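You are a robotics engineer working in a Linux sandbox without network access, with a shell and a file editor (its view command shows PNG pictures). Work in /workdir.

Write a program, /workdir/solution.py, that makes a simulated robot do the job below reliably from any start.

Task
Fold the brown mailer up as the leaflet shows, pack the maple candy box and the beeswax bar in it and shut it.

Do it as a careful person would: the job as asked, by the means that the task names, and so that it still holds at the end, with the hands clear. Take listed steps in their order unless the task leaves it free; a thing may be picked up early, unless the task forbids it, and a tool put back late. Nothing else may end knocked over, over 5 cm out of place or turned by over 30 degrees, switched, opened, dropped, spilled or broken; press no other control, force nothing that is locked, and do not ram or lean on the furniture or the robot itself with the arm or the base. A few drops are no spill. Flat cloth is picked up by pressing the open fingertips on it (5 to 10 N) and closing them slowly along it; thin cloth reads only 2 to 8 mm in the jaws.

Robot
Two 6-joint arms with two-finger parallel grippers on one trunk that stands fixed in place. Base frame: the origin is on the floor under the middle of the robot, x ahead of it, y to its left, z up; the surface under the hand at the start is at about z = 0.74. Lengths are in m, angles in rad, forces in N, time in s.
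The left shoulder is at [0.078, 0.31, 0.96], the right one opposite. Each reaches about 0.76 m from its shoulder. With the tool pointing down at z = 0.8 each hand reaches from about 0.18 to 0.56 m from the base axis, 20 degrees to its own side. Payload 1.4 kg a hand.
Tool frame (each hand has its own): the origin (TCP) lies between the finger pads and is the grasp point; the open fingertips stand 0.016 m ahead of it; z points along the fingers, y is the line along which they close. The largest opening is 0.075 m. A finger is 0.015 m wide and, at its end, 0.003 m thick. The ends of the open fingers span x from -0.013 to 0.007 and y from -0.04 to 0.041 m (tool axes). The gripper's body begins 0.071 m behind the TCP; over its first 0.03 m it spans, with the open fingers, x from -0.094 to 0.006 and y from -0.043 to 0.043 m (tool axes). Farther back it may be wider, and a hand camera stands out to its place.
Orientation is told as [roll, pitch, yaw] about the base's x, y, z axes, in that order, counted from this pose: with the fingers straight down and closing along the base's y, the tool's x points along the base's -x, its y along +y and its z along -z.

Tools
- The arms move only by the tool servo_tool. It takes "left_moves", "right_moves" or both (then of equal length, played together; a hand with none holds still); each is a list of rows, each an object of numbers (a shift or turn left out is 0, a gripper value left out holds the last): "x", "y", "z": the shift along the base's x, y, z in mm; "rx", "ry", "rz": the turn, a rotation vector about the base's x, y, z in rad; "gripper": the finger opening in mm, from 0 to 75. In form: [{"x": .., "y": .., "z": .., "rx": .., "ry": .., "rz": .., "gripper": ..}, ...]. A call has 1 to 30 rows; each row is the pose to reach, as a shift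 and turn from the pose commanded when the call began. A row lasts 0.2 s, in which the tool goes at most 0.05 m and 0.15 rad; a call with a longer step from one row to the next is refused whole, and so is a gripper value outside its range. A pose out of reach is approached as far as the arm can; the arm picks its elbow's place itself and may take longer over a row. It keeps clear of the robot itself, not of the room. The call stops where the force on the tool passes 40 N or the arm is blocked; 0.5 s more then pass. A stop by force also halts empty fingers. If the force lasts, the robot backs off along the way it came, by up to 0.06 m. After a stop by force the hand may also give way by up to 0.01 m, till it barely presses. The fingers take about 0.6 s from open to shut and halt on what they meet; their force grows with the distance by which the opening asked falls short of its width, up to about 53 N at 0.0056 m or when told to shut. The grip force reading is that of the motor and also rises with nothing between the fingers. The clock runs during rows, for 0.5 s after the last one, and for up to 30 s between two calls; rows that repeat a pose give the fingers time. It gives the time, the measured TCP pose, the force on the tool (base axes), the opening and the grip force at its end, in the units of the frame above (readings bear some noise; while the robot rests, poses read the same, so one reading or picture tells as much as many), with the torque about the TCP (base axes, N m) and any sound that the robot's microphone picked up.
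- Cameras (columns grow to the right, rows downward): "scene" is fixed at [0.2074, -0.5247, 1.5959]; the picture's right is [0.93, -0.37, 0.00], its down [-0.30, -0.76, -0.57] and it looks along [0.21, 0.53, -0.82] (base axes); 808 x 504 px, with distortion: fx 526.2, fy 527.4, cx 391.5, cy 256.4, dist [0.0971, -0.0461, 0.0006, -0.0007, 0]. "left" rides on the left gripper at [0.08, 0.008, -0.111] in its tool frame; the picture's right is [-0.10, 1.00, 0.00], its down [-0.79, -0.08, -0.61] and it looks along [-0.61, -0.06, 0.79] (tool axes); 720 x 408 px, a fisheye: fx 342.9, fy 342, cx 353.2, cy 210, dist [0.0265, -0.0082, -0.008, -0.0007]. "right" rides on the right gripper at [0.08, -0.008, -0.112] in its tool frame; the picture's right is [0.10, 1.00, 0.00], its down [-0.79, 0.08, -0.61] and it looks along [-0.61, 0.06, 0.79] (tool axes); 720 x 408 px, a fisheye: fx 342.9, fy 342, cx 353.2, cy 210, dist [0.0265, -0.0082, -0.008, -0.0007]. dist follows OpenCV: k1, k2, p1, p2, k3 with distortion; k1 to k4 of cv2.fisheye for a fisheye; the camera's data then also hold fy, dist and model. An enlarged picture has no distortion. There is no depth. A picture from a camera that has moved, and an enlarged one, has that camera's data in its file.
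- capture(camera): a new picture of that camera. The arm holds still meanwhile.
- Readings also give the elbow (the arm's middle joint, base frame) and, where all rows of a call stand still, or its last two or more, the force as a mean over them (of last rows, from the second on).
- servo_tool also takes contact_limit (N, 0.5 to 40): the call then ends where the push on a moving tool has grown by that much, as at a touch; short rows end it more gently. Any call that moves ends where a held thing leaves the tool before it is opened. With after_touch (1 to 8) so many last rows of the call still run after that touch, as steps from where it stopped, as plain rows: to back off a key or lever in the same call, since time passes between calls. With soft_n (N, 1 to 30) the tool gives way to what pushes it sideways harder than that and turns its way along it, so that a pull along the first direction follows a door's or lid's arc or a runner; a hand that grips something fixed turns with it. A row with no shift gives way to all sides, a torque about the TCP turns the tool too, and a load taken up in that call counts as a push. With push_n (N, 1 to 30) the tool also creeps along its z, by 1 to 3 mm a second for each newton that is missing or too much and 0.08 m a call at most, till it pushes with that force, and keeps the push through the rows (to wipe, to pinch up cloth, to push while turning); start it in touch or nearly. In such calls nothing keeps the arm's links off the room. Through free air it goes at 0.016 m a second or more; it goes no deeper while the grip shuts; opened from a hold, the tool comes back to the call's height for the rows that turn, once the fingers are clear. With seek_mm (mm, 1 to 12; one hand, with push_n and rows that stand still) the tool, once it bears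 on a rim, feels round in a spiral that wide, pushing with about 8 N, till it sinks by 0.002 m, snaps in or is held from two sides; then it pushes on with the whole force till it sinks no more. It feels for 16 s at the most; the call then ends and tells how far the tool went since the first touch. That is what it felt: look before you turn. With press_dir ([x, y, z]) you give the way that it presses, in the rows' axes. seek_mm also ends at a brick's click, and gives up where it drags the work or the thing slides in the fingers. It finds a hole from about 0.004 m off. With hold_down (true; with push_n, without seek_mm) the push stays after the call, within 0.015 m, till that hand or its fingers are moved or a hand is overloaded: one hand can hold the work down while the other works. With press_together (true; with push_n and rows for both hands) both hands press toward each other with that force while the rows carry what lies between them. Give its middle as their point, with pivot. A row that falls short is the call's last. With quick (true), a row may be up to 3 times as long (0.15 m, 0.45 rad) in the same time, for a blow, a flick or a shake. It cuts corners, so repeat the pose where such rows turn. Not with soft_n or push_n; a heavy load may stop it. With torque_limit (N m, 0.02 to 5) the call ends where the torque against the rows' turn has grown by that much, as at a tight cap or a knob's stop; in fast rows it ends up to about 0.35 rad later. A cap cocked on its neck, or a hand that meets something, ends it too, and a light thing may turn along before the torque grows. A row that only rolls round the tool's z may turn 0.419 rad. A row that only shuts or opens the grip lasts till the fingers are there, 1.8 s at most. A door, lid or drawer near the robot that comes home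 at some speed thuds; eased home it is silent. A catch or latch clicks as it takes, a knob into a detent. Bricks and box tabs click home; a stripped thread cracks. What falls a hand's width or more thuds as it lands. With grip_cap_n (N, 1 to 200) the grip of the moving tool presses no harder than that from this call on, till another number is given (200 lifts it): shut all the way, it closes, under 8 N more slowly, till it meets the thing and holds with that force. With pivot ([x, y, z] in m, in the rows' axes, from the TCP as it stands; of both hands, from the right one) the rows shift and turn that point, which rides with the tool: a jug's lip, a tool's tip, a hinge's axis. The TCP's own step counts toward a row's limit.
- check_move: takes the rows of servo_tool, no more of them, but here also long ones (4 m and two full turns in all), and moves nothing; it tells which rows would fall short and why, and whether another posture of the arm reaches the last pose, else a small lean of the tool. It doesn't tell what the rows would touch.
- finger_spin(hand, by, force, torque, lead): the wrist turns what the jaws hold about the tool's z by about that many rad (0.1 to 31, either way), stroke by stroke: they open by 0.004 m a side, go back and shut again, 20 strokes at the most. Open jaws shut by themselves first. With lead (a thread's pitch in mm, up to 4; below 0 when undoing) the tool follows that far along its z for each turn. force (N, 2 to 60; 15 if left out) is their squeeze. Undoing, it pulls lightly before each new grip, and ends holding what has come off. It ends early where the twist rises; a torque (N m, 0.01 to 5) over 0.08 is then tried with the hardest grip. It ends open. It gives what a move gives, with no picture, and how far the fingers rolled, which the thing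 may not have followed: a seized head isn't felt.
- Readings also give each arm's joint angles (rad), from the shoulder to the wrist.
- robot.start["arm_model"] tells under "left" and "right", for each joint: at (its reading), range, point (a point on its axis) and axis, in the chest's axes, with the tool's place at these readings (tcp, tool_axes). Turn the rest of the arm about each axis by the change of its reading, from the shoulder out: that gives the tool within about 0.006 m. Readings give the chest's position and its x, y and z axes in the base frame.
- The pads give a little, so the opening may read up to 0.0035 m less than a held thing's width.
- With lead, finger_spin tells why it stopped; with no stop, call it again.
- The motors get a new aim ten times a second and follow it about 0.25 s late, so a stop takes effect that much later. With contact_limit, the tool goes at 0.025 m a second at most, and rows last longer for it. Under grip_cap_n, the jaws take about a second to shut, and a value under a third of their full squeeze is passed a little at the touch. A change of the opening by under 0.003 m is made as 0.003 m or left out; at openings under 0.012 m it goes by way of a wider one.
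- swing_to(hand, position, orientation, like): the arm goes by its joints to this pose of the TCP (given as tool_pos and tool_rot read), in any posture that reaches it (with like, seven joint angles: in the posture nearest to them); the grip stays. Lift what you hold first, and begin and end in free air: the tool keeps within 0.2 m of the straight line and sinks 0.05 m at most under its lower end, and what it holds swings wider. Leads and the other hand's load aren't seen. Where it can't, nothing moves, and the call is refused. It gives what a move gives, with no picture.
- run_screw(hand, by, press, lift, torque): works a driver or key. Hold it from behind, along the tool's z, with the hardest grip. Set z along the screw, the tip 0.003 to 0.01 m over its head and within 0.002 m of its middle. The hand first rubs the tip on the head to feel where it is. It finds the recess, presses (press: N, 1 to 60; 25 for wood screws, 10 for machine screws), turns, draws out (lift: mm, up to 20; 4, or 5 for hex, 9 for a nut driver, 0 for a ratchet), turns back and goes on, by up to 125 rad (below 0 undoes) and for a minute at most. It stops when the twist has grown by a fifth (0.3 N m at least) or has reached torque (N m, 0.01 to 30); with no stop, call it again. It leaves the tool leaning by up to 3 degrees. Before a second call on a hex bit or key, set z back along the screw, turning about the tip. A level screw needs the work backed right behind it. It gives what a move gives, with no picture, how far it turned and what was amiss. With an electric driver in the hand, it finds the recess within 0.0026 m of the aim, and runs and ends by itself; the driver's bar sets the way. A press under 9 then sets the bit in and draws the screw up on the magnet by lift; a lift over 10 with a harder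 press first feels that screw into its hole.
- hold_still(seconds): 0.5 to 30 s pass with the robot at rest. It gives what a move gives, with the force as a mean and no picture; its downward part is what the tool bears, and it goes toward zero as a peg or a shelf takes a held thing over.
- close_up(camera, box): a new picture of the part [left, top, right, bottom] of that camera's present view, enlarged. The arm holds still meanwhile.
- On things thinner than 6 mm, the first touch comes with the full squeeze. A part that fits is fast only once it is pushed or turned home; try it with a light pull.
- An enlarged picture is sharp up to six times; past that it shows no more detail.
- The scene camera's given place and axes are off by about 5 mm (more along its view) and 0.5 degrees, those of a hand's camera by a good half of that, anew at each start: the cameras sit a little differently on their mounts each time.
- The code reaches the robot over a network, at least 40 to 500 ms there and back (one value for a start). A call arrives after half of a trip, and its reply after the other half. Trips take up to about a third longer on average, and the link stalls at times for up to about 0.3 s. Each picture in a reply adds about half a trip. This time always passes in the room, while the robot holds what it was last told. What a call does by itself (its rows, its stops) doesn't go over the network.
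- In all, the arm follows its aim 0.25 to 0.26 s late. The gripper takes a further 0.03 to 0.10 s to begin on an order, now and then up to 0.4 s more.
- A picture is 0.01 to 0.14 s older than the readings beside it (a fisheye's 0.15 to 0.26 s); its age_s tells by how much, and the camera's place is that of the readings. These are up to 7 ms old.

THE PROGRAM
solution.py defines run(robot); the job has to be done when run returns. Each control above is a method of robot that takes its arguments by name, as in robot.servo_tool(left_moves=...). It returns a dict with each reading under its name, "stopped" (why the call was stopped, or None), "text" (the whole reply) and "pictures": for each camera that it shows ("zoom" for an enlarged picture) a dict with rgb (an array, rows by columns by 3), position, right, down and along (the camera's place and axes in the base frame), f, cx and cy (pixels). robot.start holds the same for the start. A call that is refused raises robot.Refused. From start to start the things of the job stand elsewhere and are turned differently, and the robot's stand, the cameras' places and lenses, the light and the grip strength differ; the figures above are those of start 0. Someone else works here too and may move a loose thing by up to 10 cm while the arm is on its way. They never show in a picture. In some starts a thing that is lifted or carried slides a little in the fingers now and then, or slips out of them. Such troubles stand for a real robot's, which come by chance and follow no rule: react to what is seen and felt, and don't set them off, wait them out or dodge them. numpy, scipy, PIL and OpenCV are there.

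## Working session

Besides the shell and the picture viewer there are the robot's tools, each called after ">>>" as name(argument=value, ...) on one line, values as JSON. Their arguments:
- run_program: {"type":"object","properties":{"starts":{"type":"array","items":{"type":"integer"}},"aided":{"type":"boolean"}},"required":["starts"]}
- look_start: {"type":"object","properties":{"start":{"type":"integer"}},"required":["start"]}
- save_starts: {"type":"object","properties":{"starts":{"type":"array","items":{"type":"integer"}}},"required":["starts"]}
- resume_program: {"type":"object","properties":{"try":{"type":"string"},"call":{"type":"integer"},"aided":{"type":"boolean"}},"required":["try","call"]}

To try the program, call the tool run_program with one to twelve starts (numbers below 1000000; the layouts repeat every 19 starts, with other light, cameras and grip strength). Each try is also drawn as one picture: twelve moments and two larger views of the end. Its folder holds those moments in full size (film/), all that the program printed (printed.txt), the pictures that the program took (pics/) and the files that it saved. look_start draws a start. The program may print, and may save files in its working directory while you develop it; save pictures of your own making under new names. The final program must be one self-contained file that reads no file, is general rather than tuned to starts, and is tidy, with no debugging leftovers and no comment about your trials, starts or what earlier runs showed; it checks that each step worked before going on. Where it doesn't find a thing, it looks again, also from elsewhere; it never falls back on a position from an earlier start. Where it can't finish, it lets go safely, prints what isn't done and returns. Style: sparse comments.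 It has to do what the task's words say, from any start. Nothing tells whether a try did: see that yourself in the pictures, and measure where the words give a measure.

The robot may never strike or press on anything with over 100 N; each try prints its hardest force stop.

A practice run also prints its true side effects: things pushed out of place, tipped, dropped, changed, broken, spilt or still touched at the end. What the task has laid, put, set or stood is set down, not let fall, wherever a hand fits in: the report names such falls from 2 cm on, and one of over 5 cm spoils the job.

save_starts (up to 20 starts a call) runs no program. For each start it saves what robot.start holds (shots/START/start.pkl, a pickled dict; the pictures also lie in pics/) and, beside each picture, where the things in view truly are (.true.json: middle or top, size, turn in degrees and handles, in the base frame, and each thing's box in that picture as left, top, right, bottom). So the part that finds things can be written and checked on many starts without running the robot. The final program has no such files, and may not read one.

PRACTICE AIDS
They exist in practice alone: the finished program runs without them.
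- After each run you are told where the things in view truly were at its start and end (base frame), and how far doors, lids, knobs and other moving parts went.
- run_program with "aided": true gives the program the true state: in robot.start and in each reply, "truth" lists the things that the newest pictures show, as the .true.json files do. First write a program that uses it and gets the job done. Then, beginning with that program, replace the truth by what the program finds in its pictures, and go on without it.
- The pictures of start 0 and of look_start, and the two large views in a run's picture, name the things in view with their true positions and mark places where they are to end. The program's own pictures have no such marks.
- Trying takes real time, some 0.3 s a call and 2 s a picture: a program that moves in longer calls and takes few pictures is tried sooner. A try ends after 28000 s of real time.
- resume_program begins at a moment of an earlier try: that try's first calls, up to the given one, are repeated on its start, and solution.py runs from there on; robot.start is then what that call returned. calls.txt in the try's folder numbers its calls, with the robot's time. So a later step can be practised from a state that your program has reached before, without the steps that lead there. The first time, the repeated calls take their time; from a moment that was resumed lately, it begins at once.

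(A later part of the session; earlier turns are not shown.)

```bash
cd /workdir && cat src/c_vision.py
```

```text
# ---------------------------------------------------------------- seeing

class View:
    """A picture, its colours balanced on the blue table top, and its camera."""

    def __init__(self, picture, pose=None):
        self.lens = picture
        self.p, self.R = pose or (np.array(picture['position']) * 1000, Rotation.from_matrix(
            np.c_[picture['right'], picture['down'], picture['along']]).as_matrix())
        self.rgb = cv2.GaussianBlur(picture['rgb'].astype(np.float32), (0, 0), 0.7)
        table = self.rgb[self.rgb[..., 2] > 1.15 * self.rgb[..., 0] + 3]
        if len(table) > 2000:
            self.rgb *= [80, 101, 128] / np.median(table, 0)
        red, _, blue = np.moveaxis(self.rgb, 2, 0)
        self.warmth = (red - blue) / (red + blue + 10)
        card = (self.warmth > 0.12) & (self.warmth < 0.4)
        self.blueness = blue - red * (np.median(blue[card] / red[card]) if card.any() else 0.6)

    def pixels(self, points, pose=None):
        p, R = pose or (self.p, self.R)
        x, y, z = np.moveaxis((points - p) @ R, -1, 0)
        k = self.lens.get('dist', [0] * 4)
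        if self.lens.get('model') == 'fisheye':
            r = np.hypot(x, y) + 1e-9
            angle = np.minimum(np.arctan2(r, z), 1.45)
            gain = angle * np.polyval([*k[::-1], 1], angle ** 2) / r
            x, y = x * gain, y * gain
        else:
            x, y = x / z, y / z
            r2 = np.minimum(x * x + y * y, 1.2)
            gain = 1 + k[0] * r2 + k[1] * r2 ** 2 + 2 * k[2] * y + 2 * k[3] * x
            x, y = x * gain + k[3] * r2, y * gain + k[2] * r2
        f = self.lens['f']
        return np.stack([x * f + self.lens['cx'], y * self.lens.get('fy', f) + self.lens['cy']], -1)


def sample(image, pixels):
    return map_coordinates(image, [pixels[..., 1], pixels[..., 0]], order=1)


def match_edges(mailer, view, reach):
    """Where the mailer's outline meets the blue table top near where it is expected."""
    half = UP * CARD / 2
    middle, along, out, over, under = view.pixels(mailer.placed(RIM_PANEL, np.array(
        [RIM, RIM + np.cross(RIM_OUT, UP), RIM + RIM_OUT, RIM + half, RIM - half])))
    normal = (along - middle)[:, ::-1] * [1, -1]
    normal *= (np.sign(((out - middle) * normal).sum(1)) / (norm(normal) + 1e-9))[:, None]
    upper = (((over - under) * normal).sum(1) > 0)[:, None]
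    edge = np.where(upper, over, under)
    cover = np.zeros(view.warmth.shape, np.uint8)
    for number in range(len(PANELS)):
        for face in (over, under):
            cv2.fillPoly(cover, [np.round(face[RIM_PANEL == number]).astype(np.int32)], 1)
    free = np.flatnonzero(sample(cover, edge + normal * 3) + sample(cover, edge + normal * 7) == 0)
    steps = np.arange(-reach - 3, reach + 3.1, 0.5)
    line = edge[free, None] + steps[:, None] * normal[free, None]
    warmth, blueness = sample(view.warmth, line), sample(view.blueness, line)
    level = (blueness[:, :-13] + blueness[:, 13:]) / 2
    before, after = level - blueness[:, 6:-7], level - blueness[:, 7:-6]
    crossing = (warmth[:, :-13] > 0.08) & (warmth[:, 13:] < -0.1) & (before > 0) & (after <= 0)
    offsets = np.where(crossing, steps[6:-7] + 0.5 * before / (np.abs(before - after) + 1e-9), 1e3)
    offset = offsets[np.arange(len(free)), np.abs(offsets).argmin(1)]
    found, offset = free[offset < 1e3], offset[offset < 1e3]
    return (RIM_PANEL[found], (RIM + np.where(upper, half, -half))[found],
            edge[found] + normal[found] * offset[:, None], normal[found])


def fit(mailer, views, spread, slack=(0.7, 0.12), reaches=(20, 12, 7, 4, 3)):
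    """Moves the values named in spread, and each camera within its slack, till the outline fits the pictures.

    Returns the mailer and the number of outline points that fit; the views are corrected in place."""
    poses = [(view.p, view.R) for view in views]
    scale = np.r_[list(spread.values()), np.tile(np.repeat(slack, 3), len(views))]

    def unpack(x):
        x = x * scale
        changed = mailer.changed({key: mailer[key] + dx for key, dx in zip(spread, x)})
        return changed, [(p + dx[:3], turn(np.radians(dx[3:])) @ R)
                         for (p, R), dx in zip(poses, x[len(spread):].reshape(-1, 6))]

    def misses(x):
        changed, cameras = unpack(x)
        return np.concatenate([((view.pixels(changed.placed(panel, points), camera) - pixels) * normal).sum(1)
                               for view, camera, (panel, points, pixels, normal) in zip(views, cameras, matches)])

    x, fitted = np.zeros(len(scale)), mailer
    for reach in reaches:
        matches = [match_edges(fitted, view, reach) for view in views]
        r = misses(x)
        J = np.array([misses(x + e * 1e-3) - r for e in np.eye(len(x))]).T / 1e-3
        step = np.zeros(len(x))
        for _ in range(8):
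            weight = 1 / np.hypot(1, (r + J @ step) * 8 / reach) / (reach / 3) ** 2
            step = -np.linalg.solve(J.T * weight @ J + np.eye(len(x)), J.T @ (weight * r) + x)
        x = x + step
        fitted, cameras = unpack(x)
        for view, camera in zip(views, cameras):
            view.p, view.R = camera
    return fitted, int((np.abs(misses(x)) < 0.8).sum())


CELL = 4
GRID = np.stack([*np.meshgrid(np.arange(-100, 1000, CELL), np.arange(-700, 700, CELL), indexing='ij')], -1)
GRID = np.concatenate([GRID, np.full((*GRID.shape[:2], 1), TABLE)], -1)


def find_blank(view):
    """The flat blank's place, by sliding its shape over the table."""
    warmth = sample(view.warmth, view.pixels(GRID))
    card, blue = ((warmth > 0.08) & (warmth < 0.45)).astype(np.float32), (warmth < -0.1).astype(np.float32)
    results = []
    for yaw in range(-60, 61, 4):
        shape = np.zeros((161, 161), np.float32)
        for _, _, _, outline in PANELS.values():
            cv2.fillPoly(shape, [np.round((outline @ Rz(yaw)[:2, :2].T)[:, ::-1] / CELL + 80).astype(np.int32)], 1)
        margin = cv2.dilate(shape, np.ones((11, 11))) - shape
        score = cv2.filter2D(card - 3 * blue, -1, shape) + cv2.filter2D(2 * (blue - card), -1, margin)
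        results.append((score.max(), *GRID[np.unravel_index(score.argmax(), score.shape)][:2], yaw))
    return Mailer(dict(zip(('x', 'y', 'yaw'), max(results)[1:])))


def find_item(item, view, floor=0):
    """By how many mm the item's outline misses the likeliest patch in the picture, and its place there."""
    fine = cv2.resize(GRID, None, fx=2, fy=2) + UP * floor
    pixels = view.pixels(fine)
    warmth = sample(view.warmth, pixels)
    hue = sample(view.rgb[..., 1] / (view.rgb[..., 0] + 1), pixels)
    own = (warmth > item.warmth) & (hue > item.hues[0]) & (hue < item.hues[1])
    blobs = cv2.connectedComponents((warmth > -0.02).astype(np.uint8))[1]
    count, groups = cv2.connectedComponents(cv2.dilate(own.astype(np.uint8), np.ones((33, 33))))
    ways = np.array([Rz(angle)[0] for angle in range(0, 360, 10)])
    corners = (np.indices((2, 2, 2)).reshape(3, -1).T - [0.5, 0.5, 0]) * item.size
    turned = np.array([corners @ Rz(yaw).T for yaw in range(180)])
    results = [(np.inf, 0, 0, 0)]
    for group in range(1, count):
        patch = own & (groups == group)
        for shape in (patch, np.isin(blobs, blobs[patch])):
            if patch.sum() < 20 or shape.sum() > 4000:
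                continue
            extent, middle = (fine[shape] @ ways.T).max(0), fine[shape].mean(0)
            for _ in range(3):
                rays = middle + turned - view.p
                shadows = view.p + rays * (middle[2] - view.p[2]) / rays[..., 2:]
                misses = extent - (shadows @ ways.T).max(1)
                shifts = misses @ ways * 2 / len(ways)
                errors = np.sqrt(((misses - shifts @ ways.T) ** 2).mean(1))
                middle = middle + shifts[errors.argmin()]
            results.append((errors.min(), *middle[:2], errors.argmin()))
    return min(results)[0], Place(*min(results)[1:])


# ---------------------------------------------------------------- measuring the folded mailer

def hidden(frames, points, eye):
    """Which points have card between them and the eye."""
    R, t = frames
    eyes, ends = ((eye - t)[:, None] @ R), (points - t[:, None]) @ R
    share = (CARD / 2 - ends[..., 2]) / (eyes[..., 2] - ends[..., 2] + 1e-9)
    panel, point = np.nonzero((share > 0.004) & (share < 1))
    hits = ends[panel, point, :2] + (eyes[panel, 0, :2] - ends[panel, point, :2]) * share[panel, point, None]
    u, v = np.clip(hits + 300.5, 0, 599).astype(int).T
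    return np.bincount(point[FLAT[u, v] == panel], minlength=len(points)) > 0


class Evidence:
    """What a picture says for and against a shape of the mailer."""

    def __init__(self, view, bare):
        self.view = view
        table = np.zeros(view.warmth.shape, np.uint8)
        for border in cv2.findContours(np.uint8(bare), cv2.RETR_EXTERNAL, cv2.CHAIN_APPROX_NONE)[0]:
            cv2.fillPoly(table, [np.int32(view.pixels(GRID[border[:, 0, 1], border[:, 0, 0]]))], 1)
        card = (view.warmth > 0.1) & (view.warmth < 0.5)
        self.area = cv2.resize(np.float32(card * table) - (view.warmth < -0.08), None, fx=0.5, fy=0.5,
                               interpolation=cv2.INTER_AREA)
        light = np.log(view.rgb[..., 0] + 15)
        self.slopes = [cv2.Sobel(light, -1, *order) / 8 for order in ((1, 0), (0, 1))]
        self.near_card = cv2.dilate(np.float32(card), np.ones((3, 3)))

    def covered(self, rim):
        """Card under the shape, less blue table under it, in pixels."""
        cover = np.zeros(self.area.shape, np.float32)
        pixels = np.int32(self.view.pixels(rim) * 8 - 4)
        for outline in np.split(pixels, RIM_STARTS):
            cv2.fillPoly(cover, [outline], 1, shift=4)
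        return 4 * np.vdot(cover, self.area)

    def traced(self, frames, points, ahead):
        """How much of the visible edges runs along steps in brightness, in pixels."""
        seen = ~hidden(frames, points, self.view.p)
        pixels = self.view.pixels(points[seen])
        run = self.view.pixels(ahead[seen]) - pixels
        across = np.abs(sample(self.slopes[0], pixels) * run[:, 1] - sample(self.slopes[1], pixels) * run[:, 0])
        return (sample(self.near_card, pixels) * (np.minimum(across / P['cap'], norm(run)) - P['bias'] * norm(run))).sum()


P = dict(cap=0.05, bias=0.4, edge=3, prior=0.3)  #D


def measure(guesses, views, free, bare):
    """The shape of the mailer, changed from one of the guesses in the free hinges, that the pictures bear out best."""
    proofs = [Evidence(view, bare) for view in views]

    def merit(m, edges):
        rim = m.placed(RIM_PANEL, RIM)
        total = sum(proof.covered(rim) for proof in proofs) - P['prior'] * sum(abs(m[k] - guesses[0][k]) for k in free)
        if edges:
            frames = tuple(map(np.array, zip(*m.frames().values())))
            ahead = m.placed(RIM_PANEL[::2], (RIM + 6 * np.cross(RIM_OUT, UP))[::2])
            total += P['edge'] * sum(proof.traced(frames, rim[::2], ahead) for proof in proofs)
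        return total

    def climb(m, moves, steps, edges):
        best = merit(m, edges)
        for step, move, sign in itertools.product(steps, moves, (1, -1)):
            while True:
                trial = m.changed({key: m[key] + sign * step * share for key, share in move.items()})
                value = merit(trial, edges)
                if value <= best:
                    break
                m, best = trial, value
        return m

    hinges = [{key: 1} for key in free] + [{key: -1, PANELS[key][0]: 1} for key in ('lid', 'tuck') if key in free and PANELS[key][0] in free]
    moves = [{'x': 1}, {'y': 1}, {'yaw': 0.5}] + hinges
    m = max((climb(climb(guess, moves[:3], (12, 6), False), moves, (12, 6, 6, 3), False) for guess in guesses), key=lambda m: merit(m, True))
    spread = {'x': 10, 'y': 10, 'yaw': 5} | {key: 4 for key in free}
    poses = [(view.p, view.R) for view in views]
    m = fit(m, views, spread, reaches=(10, 6, 4))[0]
    for key in free:
        m = max([m] + [m.changed({key: m[key] + turned}) for turned in range(-48, 49, 4)], key=lambda m: merit(m, True))
    m = climb(m, hinges, (3, 1.5), True)
    for view, pose in zip(views, poses):
        view.p, view.R = pose
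    m, count = fit(m, views, spread, reaches=(6, 4, 3))
    rim = m.placed(RIM_PANEL, RIM)
    return m, sum(proof.covered(rim) for proof in proofs) / sum(4 * proof.area.clip(0).sum() for proof in proofs)
```

```bash
cd /workdir && cat src/d_job.py
```

```text
# ---------------------------------------------------------------- knowing the table and getting about

SURVEY = [(330, 200, 200, 0, 0, 45), (305, 140, 190, 10, -15, 0), (400, 250, 170, 0, 10, 100),
          (450, 150, 90, 25, 15, 80), (340, 300, 110, 0, -5, 75), (290, 150, 75, 30, -15, 50),
          (330, 90, 90, 55, -10, 10), (350, 100, 130, 35, -10, -25), (400, 80, 70, 45, 10, 60),
          (310, 130, 70, 30, 0, 110), (380, 200, 70, 5, 10, 70), (350, 170, 150, 15, 0, 90)]
SEARCH = [(380, 330, 170, 0, 0, 0), (360, 250, 190, 0, 0, -45), (420, 400, 170, 0, 0, 60), (330, 330, 160, 0, -15, 0)]
ROOM = Place(0, 0, 0)


class Workplace(Hands):
    """The hands, and what is known of the things on the table."""

    def __init__(self, robot):
        super().__init__(robot)
        self.items = [Item('maple candy box', (92, 54, 18), (0, 0.58), 0.2),
                      Item('beeswax bar', (86, 40, 17), (0.6, 1), 0.5)]
        self.m, self.bare, self.far = None, np.zeros(GRID.shape[:2], bool), None

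    def at(self, arm, u, v, z, out=0, near=0, spin=0, yaw=0, roll=0, gap=0, finger=0, force=(0, 0, 0), pace=30,
           back=0, m=None, panel='base'):
        """An aim in the mailer's frame, or riding on one of its panels, with v counted toward the arm's own side.

        The hand leans out to that side and near to the robot; finger picks the pad that goes to the point."""
        (axes, origin), side = (m or self.m).frames()[panel], arm.side
        R = axes @ Ry(-roll) @ Rz(yaw * side) @ Rx(-out * side) @ Ry(-near) @ Rz(-spin * side) @ DOWN
        return Aim(origin + axes @ [u, v * side, z] - R[:, 1] * side * finger * gap / 2, R, gap,
                   axes @ (np.array(force) * [1, side, 1]), pace, back)

    def where(self, arm, finger=0):
        return self.m.local(arm.p + arm.R[:, 1] * arm.side * finger * arm.gap / 2) * [1, arm.side, 1]

    def route(self, arm, goal, obstacles, load=0):
        """The shortest of some detours that keeps clear of the obstacles and within reach."""
        def state(aim):
            balls = arm.balls(aim)
            x, _, z, radius = balls.T
            return balls[:, :3], np.array([room_between(np.r_[balls, [[*aim.p, load]]], obstacles), arm.room(aim) - 5,
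                                           (z - radius).min() - TABLE + 8,
                                           (self.far + 0.25 * (z - TABLE) - x - radius).min()])

        start = arm.aim.shifted()
        ends = [state(start), state(goal)]

        @functools.cache
        def cost(a, b):
            steps, total = a.steps_to(b, 25, 0.15), 0
            for t in np.linspace(0, 1, int(steps) + 2)[1:]:
                points, rooms = state(a.toward(b, t))
                wanted = np.min([end_rooms + 0.2 * norm(points - end).max() for end, end_rooms in ends], 0)
                total += (np.maximum(np.minimum(wanted, 28) - rooms, 0) ** 2).sum() / 25
            return total + steps

        def detours(aim):
            back, out = -aim.R[:, 2], np.array([0, arm.side, 0])
            return [aim] + [aim.shifted(by, pace=28) for by in (
                back * 45, back * 100, UP * 45, UP * 95, UP * 45 + out * 70, UP * 20 + out * 150)]

        best, way = np.inf, None
        for least, a, b in sorted(((cost(start, a) + a.steps_to(b, 25, 0.15) + cost(b, goal), a, b) for a, b in
                                   itertools.product(detours(start), detours(goal))), key=lambda row: row[0]):
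            if least < best and cost(start, a) + cost(a, b) + cost(b, goal) < best:
                best, way = cost(start, a) + cost(a, b) + cost(b, goal), [start, a, b.shifted(pace=28), goal]
                bad = best - least  #D
        if bad > 25: print(f'   route {arm.name} bad {bad:.0f}', ends[0][1], ends[1][1])  #D
        return way

    def travel(self, goals, load=None, **options):
        """Takes the arms to their goals through free air."""
        things = [self.m.balls()] + [item.balls() for item in self.items if item.place and item is not load]
        paths = {}
        for arm, goal in goals.items():
            other = self.other(arm)
            obstacles = np.concatenate([*things, other.balls(goals.get(other, other.aim))])
            paths[arm] = self.route(arm, goal.shifted(pace=22), obstacles, 45 if load else 0)
        self.move(paths, carrying=bool(load), **options)

    def lift(self, arm, by=25):
        self.go(arm, arm.aim.shifted(), arm.aim.shifted(UP * by, pace=15))

    def let_go(self):
        self.move({arm: [arm.aim.shifted(), arm.aim.shifted(gap=min(75, arm.gap + 14))] for arm in self.arms}, rest=2)
        for arm in self.arms:
            ways = [arm.aim.shifted(UP * up - arm.aim.R[:, 2] * back, pace=15)
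                    for back, up in ((70, 15), (40, 40), (0, 50), (0, 0))]
            self.go(arm, max(ways, key=lambda aim: min(25, arm.room(aim))), grip_cap_n=200)

    def view(self, arm):
        reply = self.robot.capture(camera=arm.name)
        view = View(reply['pictures'][arm.name], arm.camera(arm.motors, arm.torque, arm.trim))
        view.arms = np.concatenate([arm_balls(each.side, each.q, each.gap) for each in self.arms])
        dev_view(self, arm, view)  #D
        return view

    def calibrate(self):
        """Finds the flat blank, and both arms' trims from pictures of it."""
        self.move({arm: [self.at(arm, 300, 400, 200, gap=75, m=ROOM)] for arm in self.arms}, rest=1)
        scene = View(self.robot.capture(camera='scene')['pictures']['scene'])
        self.m = fit(find_blank(scene), [scene], {'x': 30, 'y': 30, 'yaw': 10})[0]
        shots = []
        for number, posture in enumerate(SURVEY):
            middle = Place(0, 0.4 * self.m['y'] + (0, 70, -70)[number % 3], 0)
            self.move({arm: [self.at(arm, *posture, gap=75, m=middle)] for arm in self.arms}, rest=2)
            for arm in self.arms:
                view = self.view(arm)
                if fit(self.m, [view], {}, (25, 5), (50, 40, 30, 30, 20, 14, 10, 6, 3, 3))[1] > 150:
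                    shots.append((arm, arm.motors, arm.torque, self.m.local(view.p), self.m.R.T @ view.R))

        def unpack(x):
            trims = dict(zip(self.arms, USUAL_TRIM + x[3:].reshape(2, -1) * TRIM_SPREAD))
            return trims, self.m.changed({k: self.m[k] + d for k, d in zip(('x', 'y', 'yaw'), x[:3] * [6, 6, 0.4])})

        def misses(x):
            trims, m = unpack(x)
            rows = [x]
            for arm, motors, torque, p_seen, R_seen in shots:
                p, R = arm.camera(motors, torque, trims[arm])
                rows += [(m.local(p + R[:, 2] * 150) - p_seen - R_seen[:, 2] * 150) / 0.7,
                         np.degrees(turn_of(m.R.T @ R @ R_seen.T)) / 0.12]
            return np.concatenate(rows)

        solution = least_squares(misses, np.zeros(3 + 2 * len(USUAL_TRIM)), loss='soft_l1', f_scale=2, ftol=1e-3)
        print('cal', len(shots), np.sqrt(np.mean(solution.fun ** 2)).round(2), np.abs(solution.fun).mean().round(2))  #D
        check(len(shots) >= 16 and np.abs(solution.fun).mean() < 1.5, 'the pictures of the blank disagree')
        trims, self.m = unpack(solution.x)
        for arm in self.arms:
            arm.trim = trims[arm]
            arm.read(self.reply)
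            arm.take_over(arm.sent)
        gauge(self)  #D

    def survey(self):
        """Maps the bare table and finds the items."""
        errors = {item: 3.5 for item in self.items}
        for number, posture in enumerate([(350, 110, 150, 0, 10, 0)] + SEARCH):
            if number > 1 and max(errors.values()) < 3:
                break
            self.move({arm: [self.at(arm, *posture, gap=75, m=ROOM)] for arm in self.arms}, rest=2)
            for view in map(self.view, self.arms):
                self.bare |= sample(view.warmth, view.pixels(GRID)) < -0.1
                for item in self.items:
                    error, place = find_item(item, view)
                    if error < errors[item]:
                        errors[item], item.place = error, place
        bare = cv2.morphologyEx(self.bare.astype(np.uint8), cv2.MORPH_OPEN, np.ones((3, 3)))
        for thing in [self.m] + [item for item in self.items if item.place]:
            cells = cv2.convexHull(np.int32((thing.balls()[:, :3] - GRID[0, 0])[:, 1::-1] / CELL))
            cv2.fillConvexPoly(bare, cells, 1)
        self.bare = cv2.morphologyEx(bare, cv2.MORPH_CLOSE, np.ones((11, 11))) > 0
        ahead = (GRID[..., 0] > 500) & (np.abs(GRID[..., 1] + 50) < 100)
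        self.far = GRID[ahead & ~self.bare][:, 0].min(initial=900)
        print('far', self.far, [round(e, 1) for e in errors.values()]); cv2.imwrite('bare.png', self.bare * np.uint8(255))  #D

    def look(self, expected={}, doubtful=()):
        """Measures the mailer anew from both sides."""
        self.m = self.m.changed(expected)
        views = []
        for posture in ((-42, 130, 275, 9, 18, 90), (10, 190, 140, 33, 0, 90)):
            over = Place(np.clip(self.m['x'] + 60 * cos(self.m['back']), 370, 470), np.clip(self.m['y'], -120, 120),
                         np.clip(self.m['yaw'], -10, 10))
            self.travel({arm: self.at(arm, *posture, gap=75, m=over) for arm in self.arms}, rest=2)
            views += map(self.view, self.arms)
        self.m = dev_look(self, views, expected)  #D

    def bring(self, x, y, yaw):
        """Slides the mailer to where both hands can work on it."""
        goal = {'x': x, 'y': y, 'yaw': yaw}
        for _ in range(5):
            if np.hypot(x - self.m['x'], y - self.m['y']) < 14 and abs(yaw - self.m['yaw']) < 5:
                return
            (self.tow if self.m['front'] > 65 else self.drag)(goal)
            say(self, 'moved')  #D
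            self.look(goal)
        raise Trouble('the mailer would not slide into place')

    def drag(self, goal):
        """Slides the blank with a fingertip on either side."""
        flat = int(self.m['back'] < 10)
        spots = [(0, 140), (35, 140)] + [(80, 115), (180, 112)] * flat
        places, paths, down = [self.m.toward(goal, t) for t in np.linspace(0, 1, 5)], {}, -9 * UP
        for arm in self.arms:
            way = max(([self.at(arm, u, v, 4 + spin / 30, out=out, spin=spin, yaw=-m.yaw * arm.side, m=m) for m in places]
                       for u, v in spots for out, spin in [(30, 0), (30, 45)] * flat + [(42, 90)]),
                      key=lambda way: min(45, arm.room(way[0]), arm.room(way[0].toward(way[-1], 1.25))))
            shift = way[-1].p - way[0].p
            ahead = shift / norm(shift)
            way = [aim.shifted((shift / 4 + ahead * 4) * t, force=down + 5 * ahead, pace=10)
                   for aim, t in zip(way, np.linspace(-0.5, 0.5, 5))]
            paths[arm] = [way[0].shifted(UP * 12), way[0].shifted(pace=4), way[0].shifted(force=down), *way[1:],
                          way[-1].shifted(force=down), way[-1].shifted(), way[-1].shifted(UP * 30)]
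        self.travel({arm: path[0].shifted(UP * 15) for arm, path in paths.items()})
        self.move(paths)

    def on_front(self, arm, angle, gap=0, height=33, force=0, m=None):
        return self.at(arm, -54 - height * cos(angle), 45, 1.4 + height * sin(angle), out=35, spin=90,
                       roll=90 - angle, gap=gap, force=(0, 0, -force), pace=12, m=m)

    def take_front(self, arm):
        angle = self.m['front']
        self.travel({arm: self.on_front(arm, angle, 44, 88)})
        self.go(arm, self.on_front(arm, angle, 44), self.on_front(arm, angle), rest=3)
        say(self, 'take front', arm)  #D
        check(arm.has_card(), 'the fingers missed the front wall')

    def leave_front(self, arm, m=None):
        self.go(arm, self.on_front(arm, 88, m=m), self.on_front(arm, 88, 36, m=m), self.on_front(arm, 88, 36, 88, m=m))

    def tow(self, goal):
        """Slides the box by its front wall."""
        arm = self.left if self.m['y'] > 0 else self.right
        self.stand_by(self.other(arm))
        self.take_front(arm)
        self.go(arm, *[self.on_front(arm, 88, m=self.m.toward(goal, t)) for t in np.linspace(0, 1, 4)], rest=2)
        self.leave_front(arm, self.m.changed(goal))

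    def stand_by(self, arm):
        self.travel({arm: self.at(arm, -10, 210, 110, out=25, spin=80, gap=75)})

    def press(self, arm, u, v, force, yaw=0, gap=70, out=40):
        """Holds a flat panel down."""
        aim = self.at(arm, u, v, 5, out=out, spin=90, yaw=yaw, gap=gap, pace=4)
        self.travel({arm: aim.shifted(UP * 25)})
        self.go(arm, aim.shifted(UP * 12, pace=12), aim, aim.shifted(force=-UP * force))
        say(self, 'hold', arm)  #D
```

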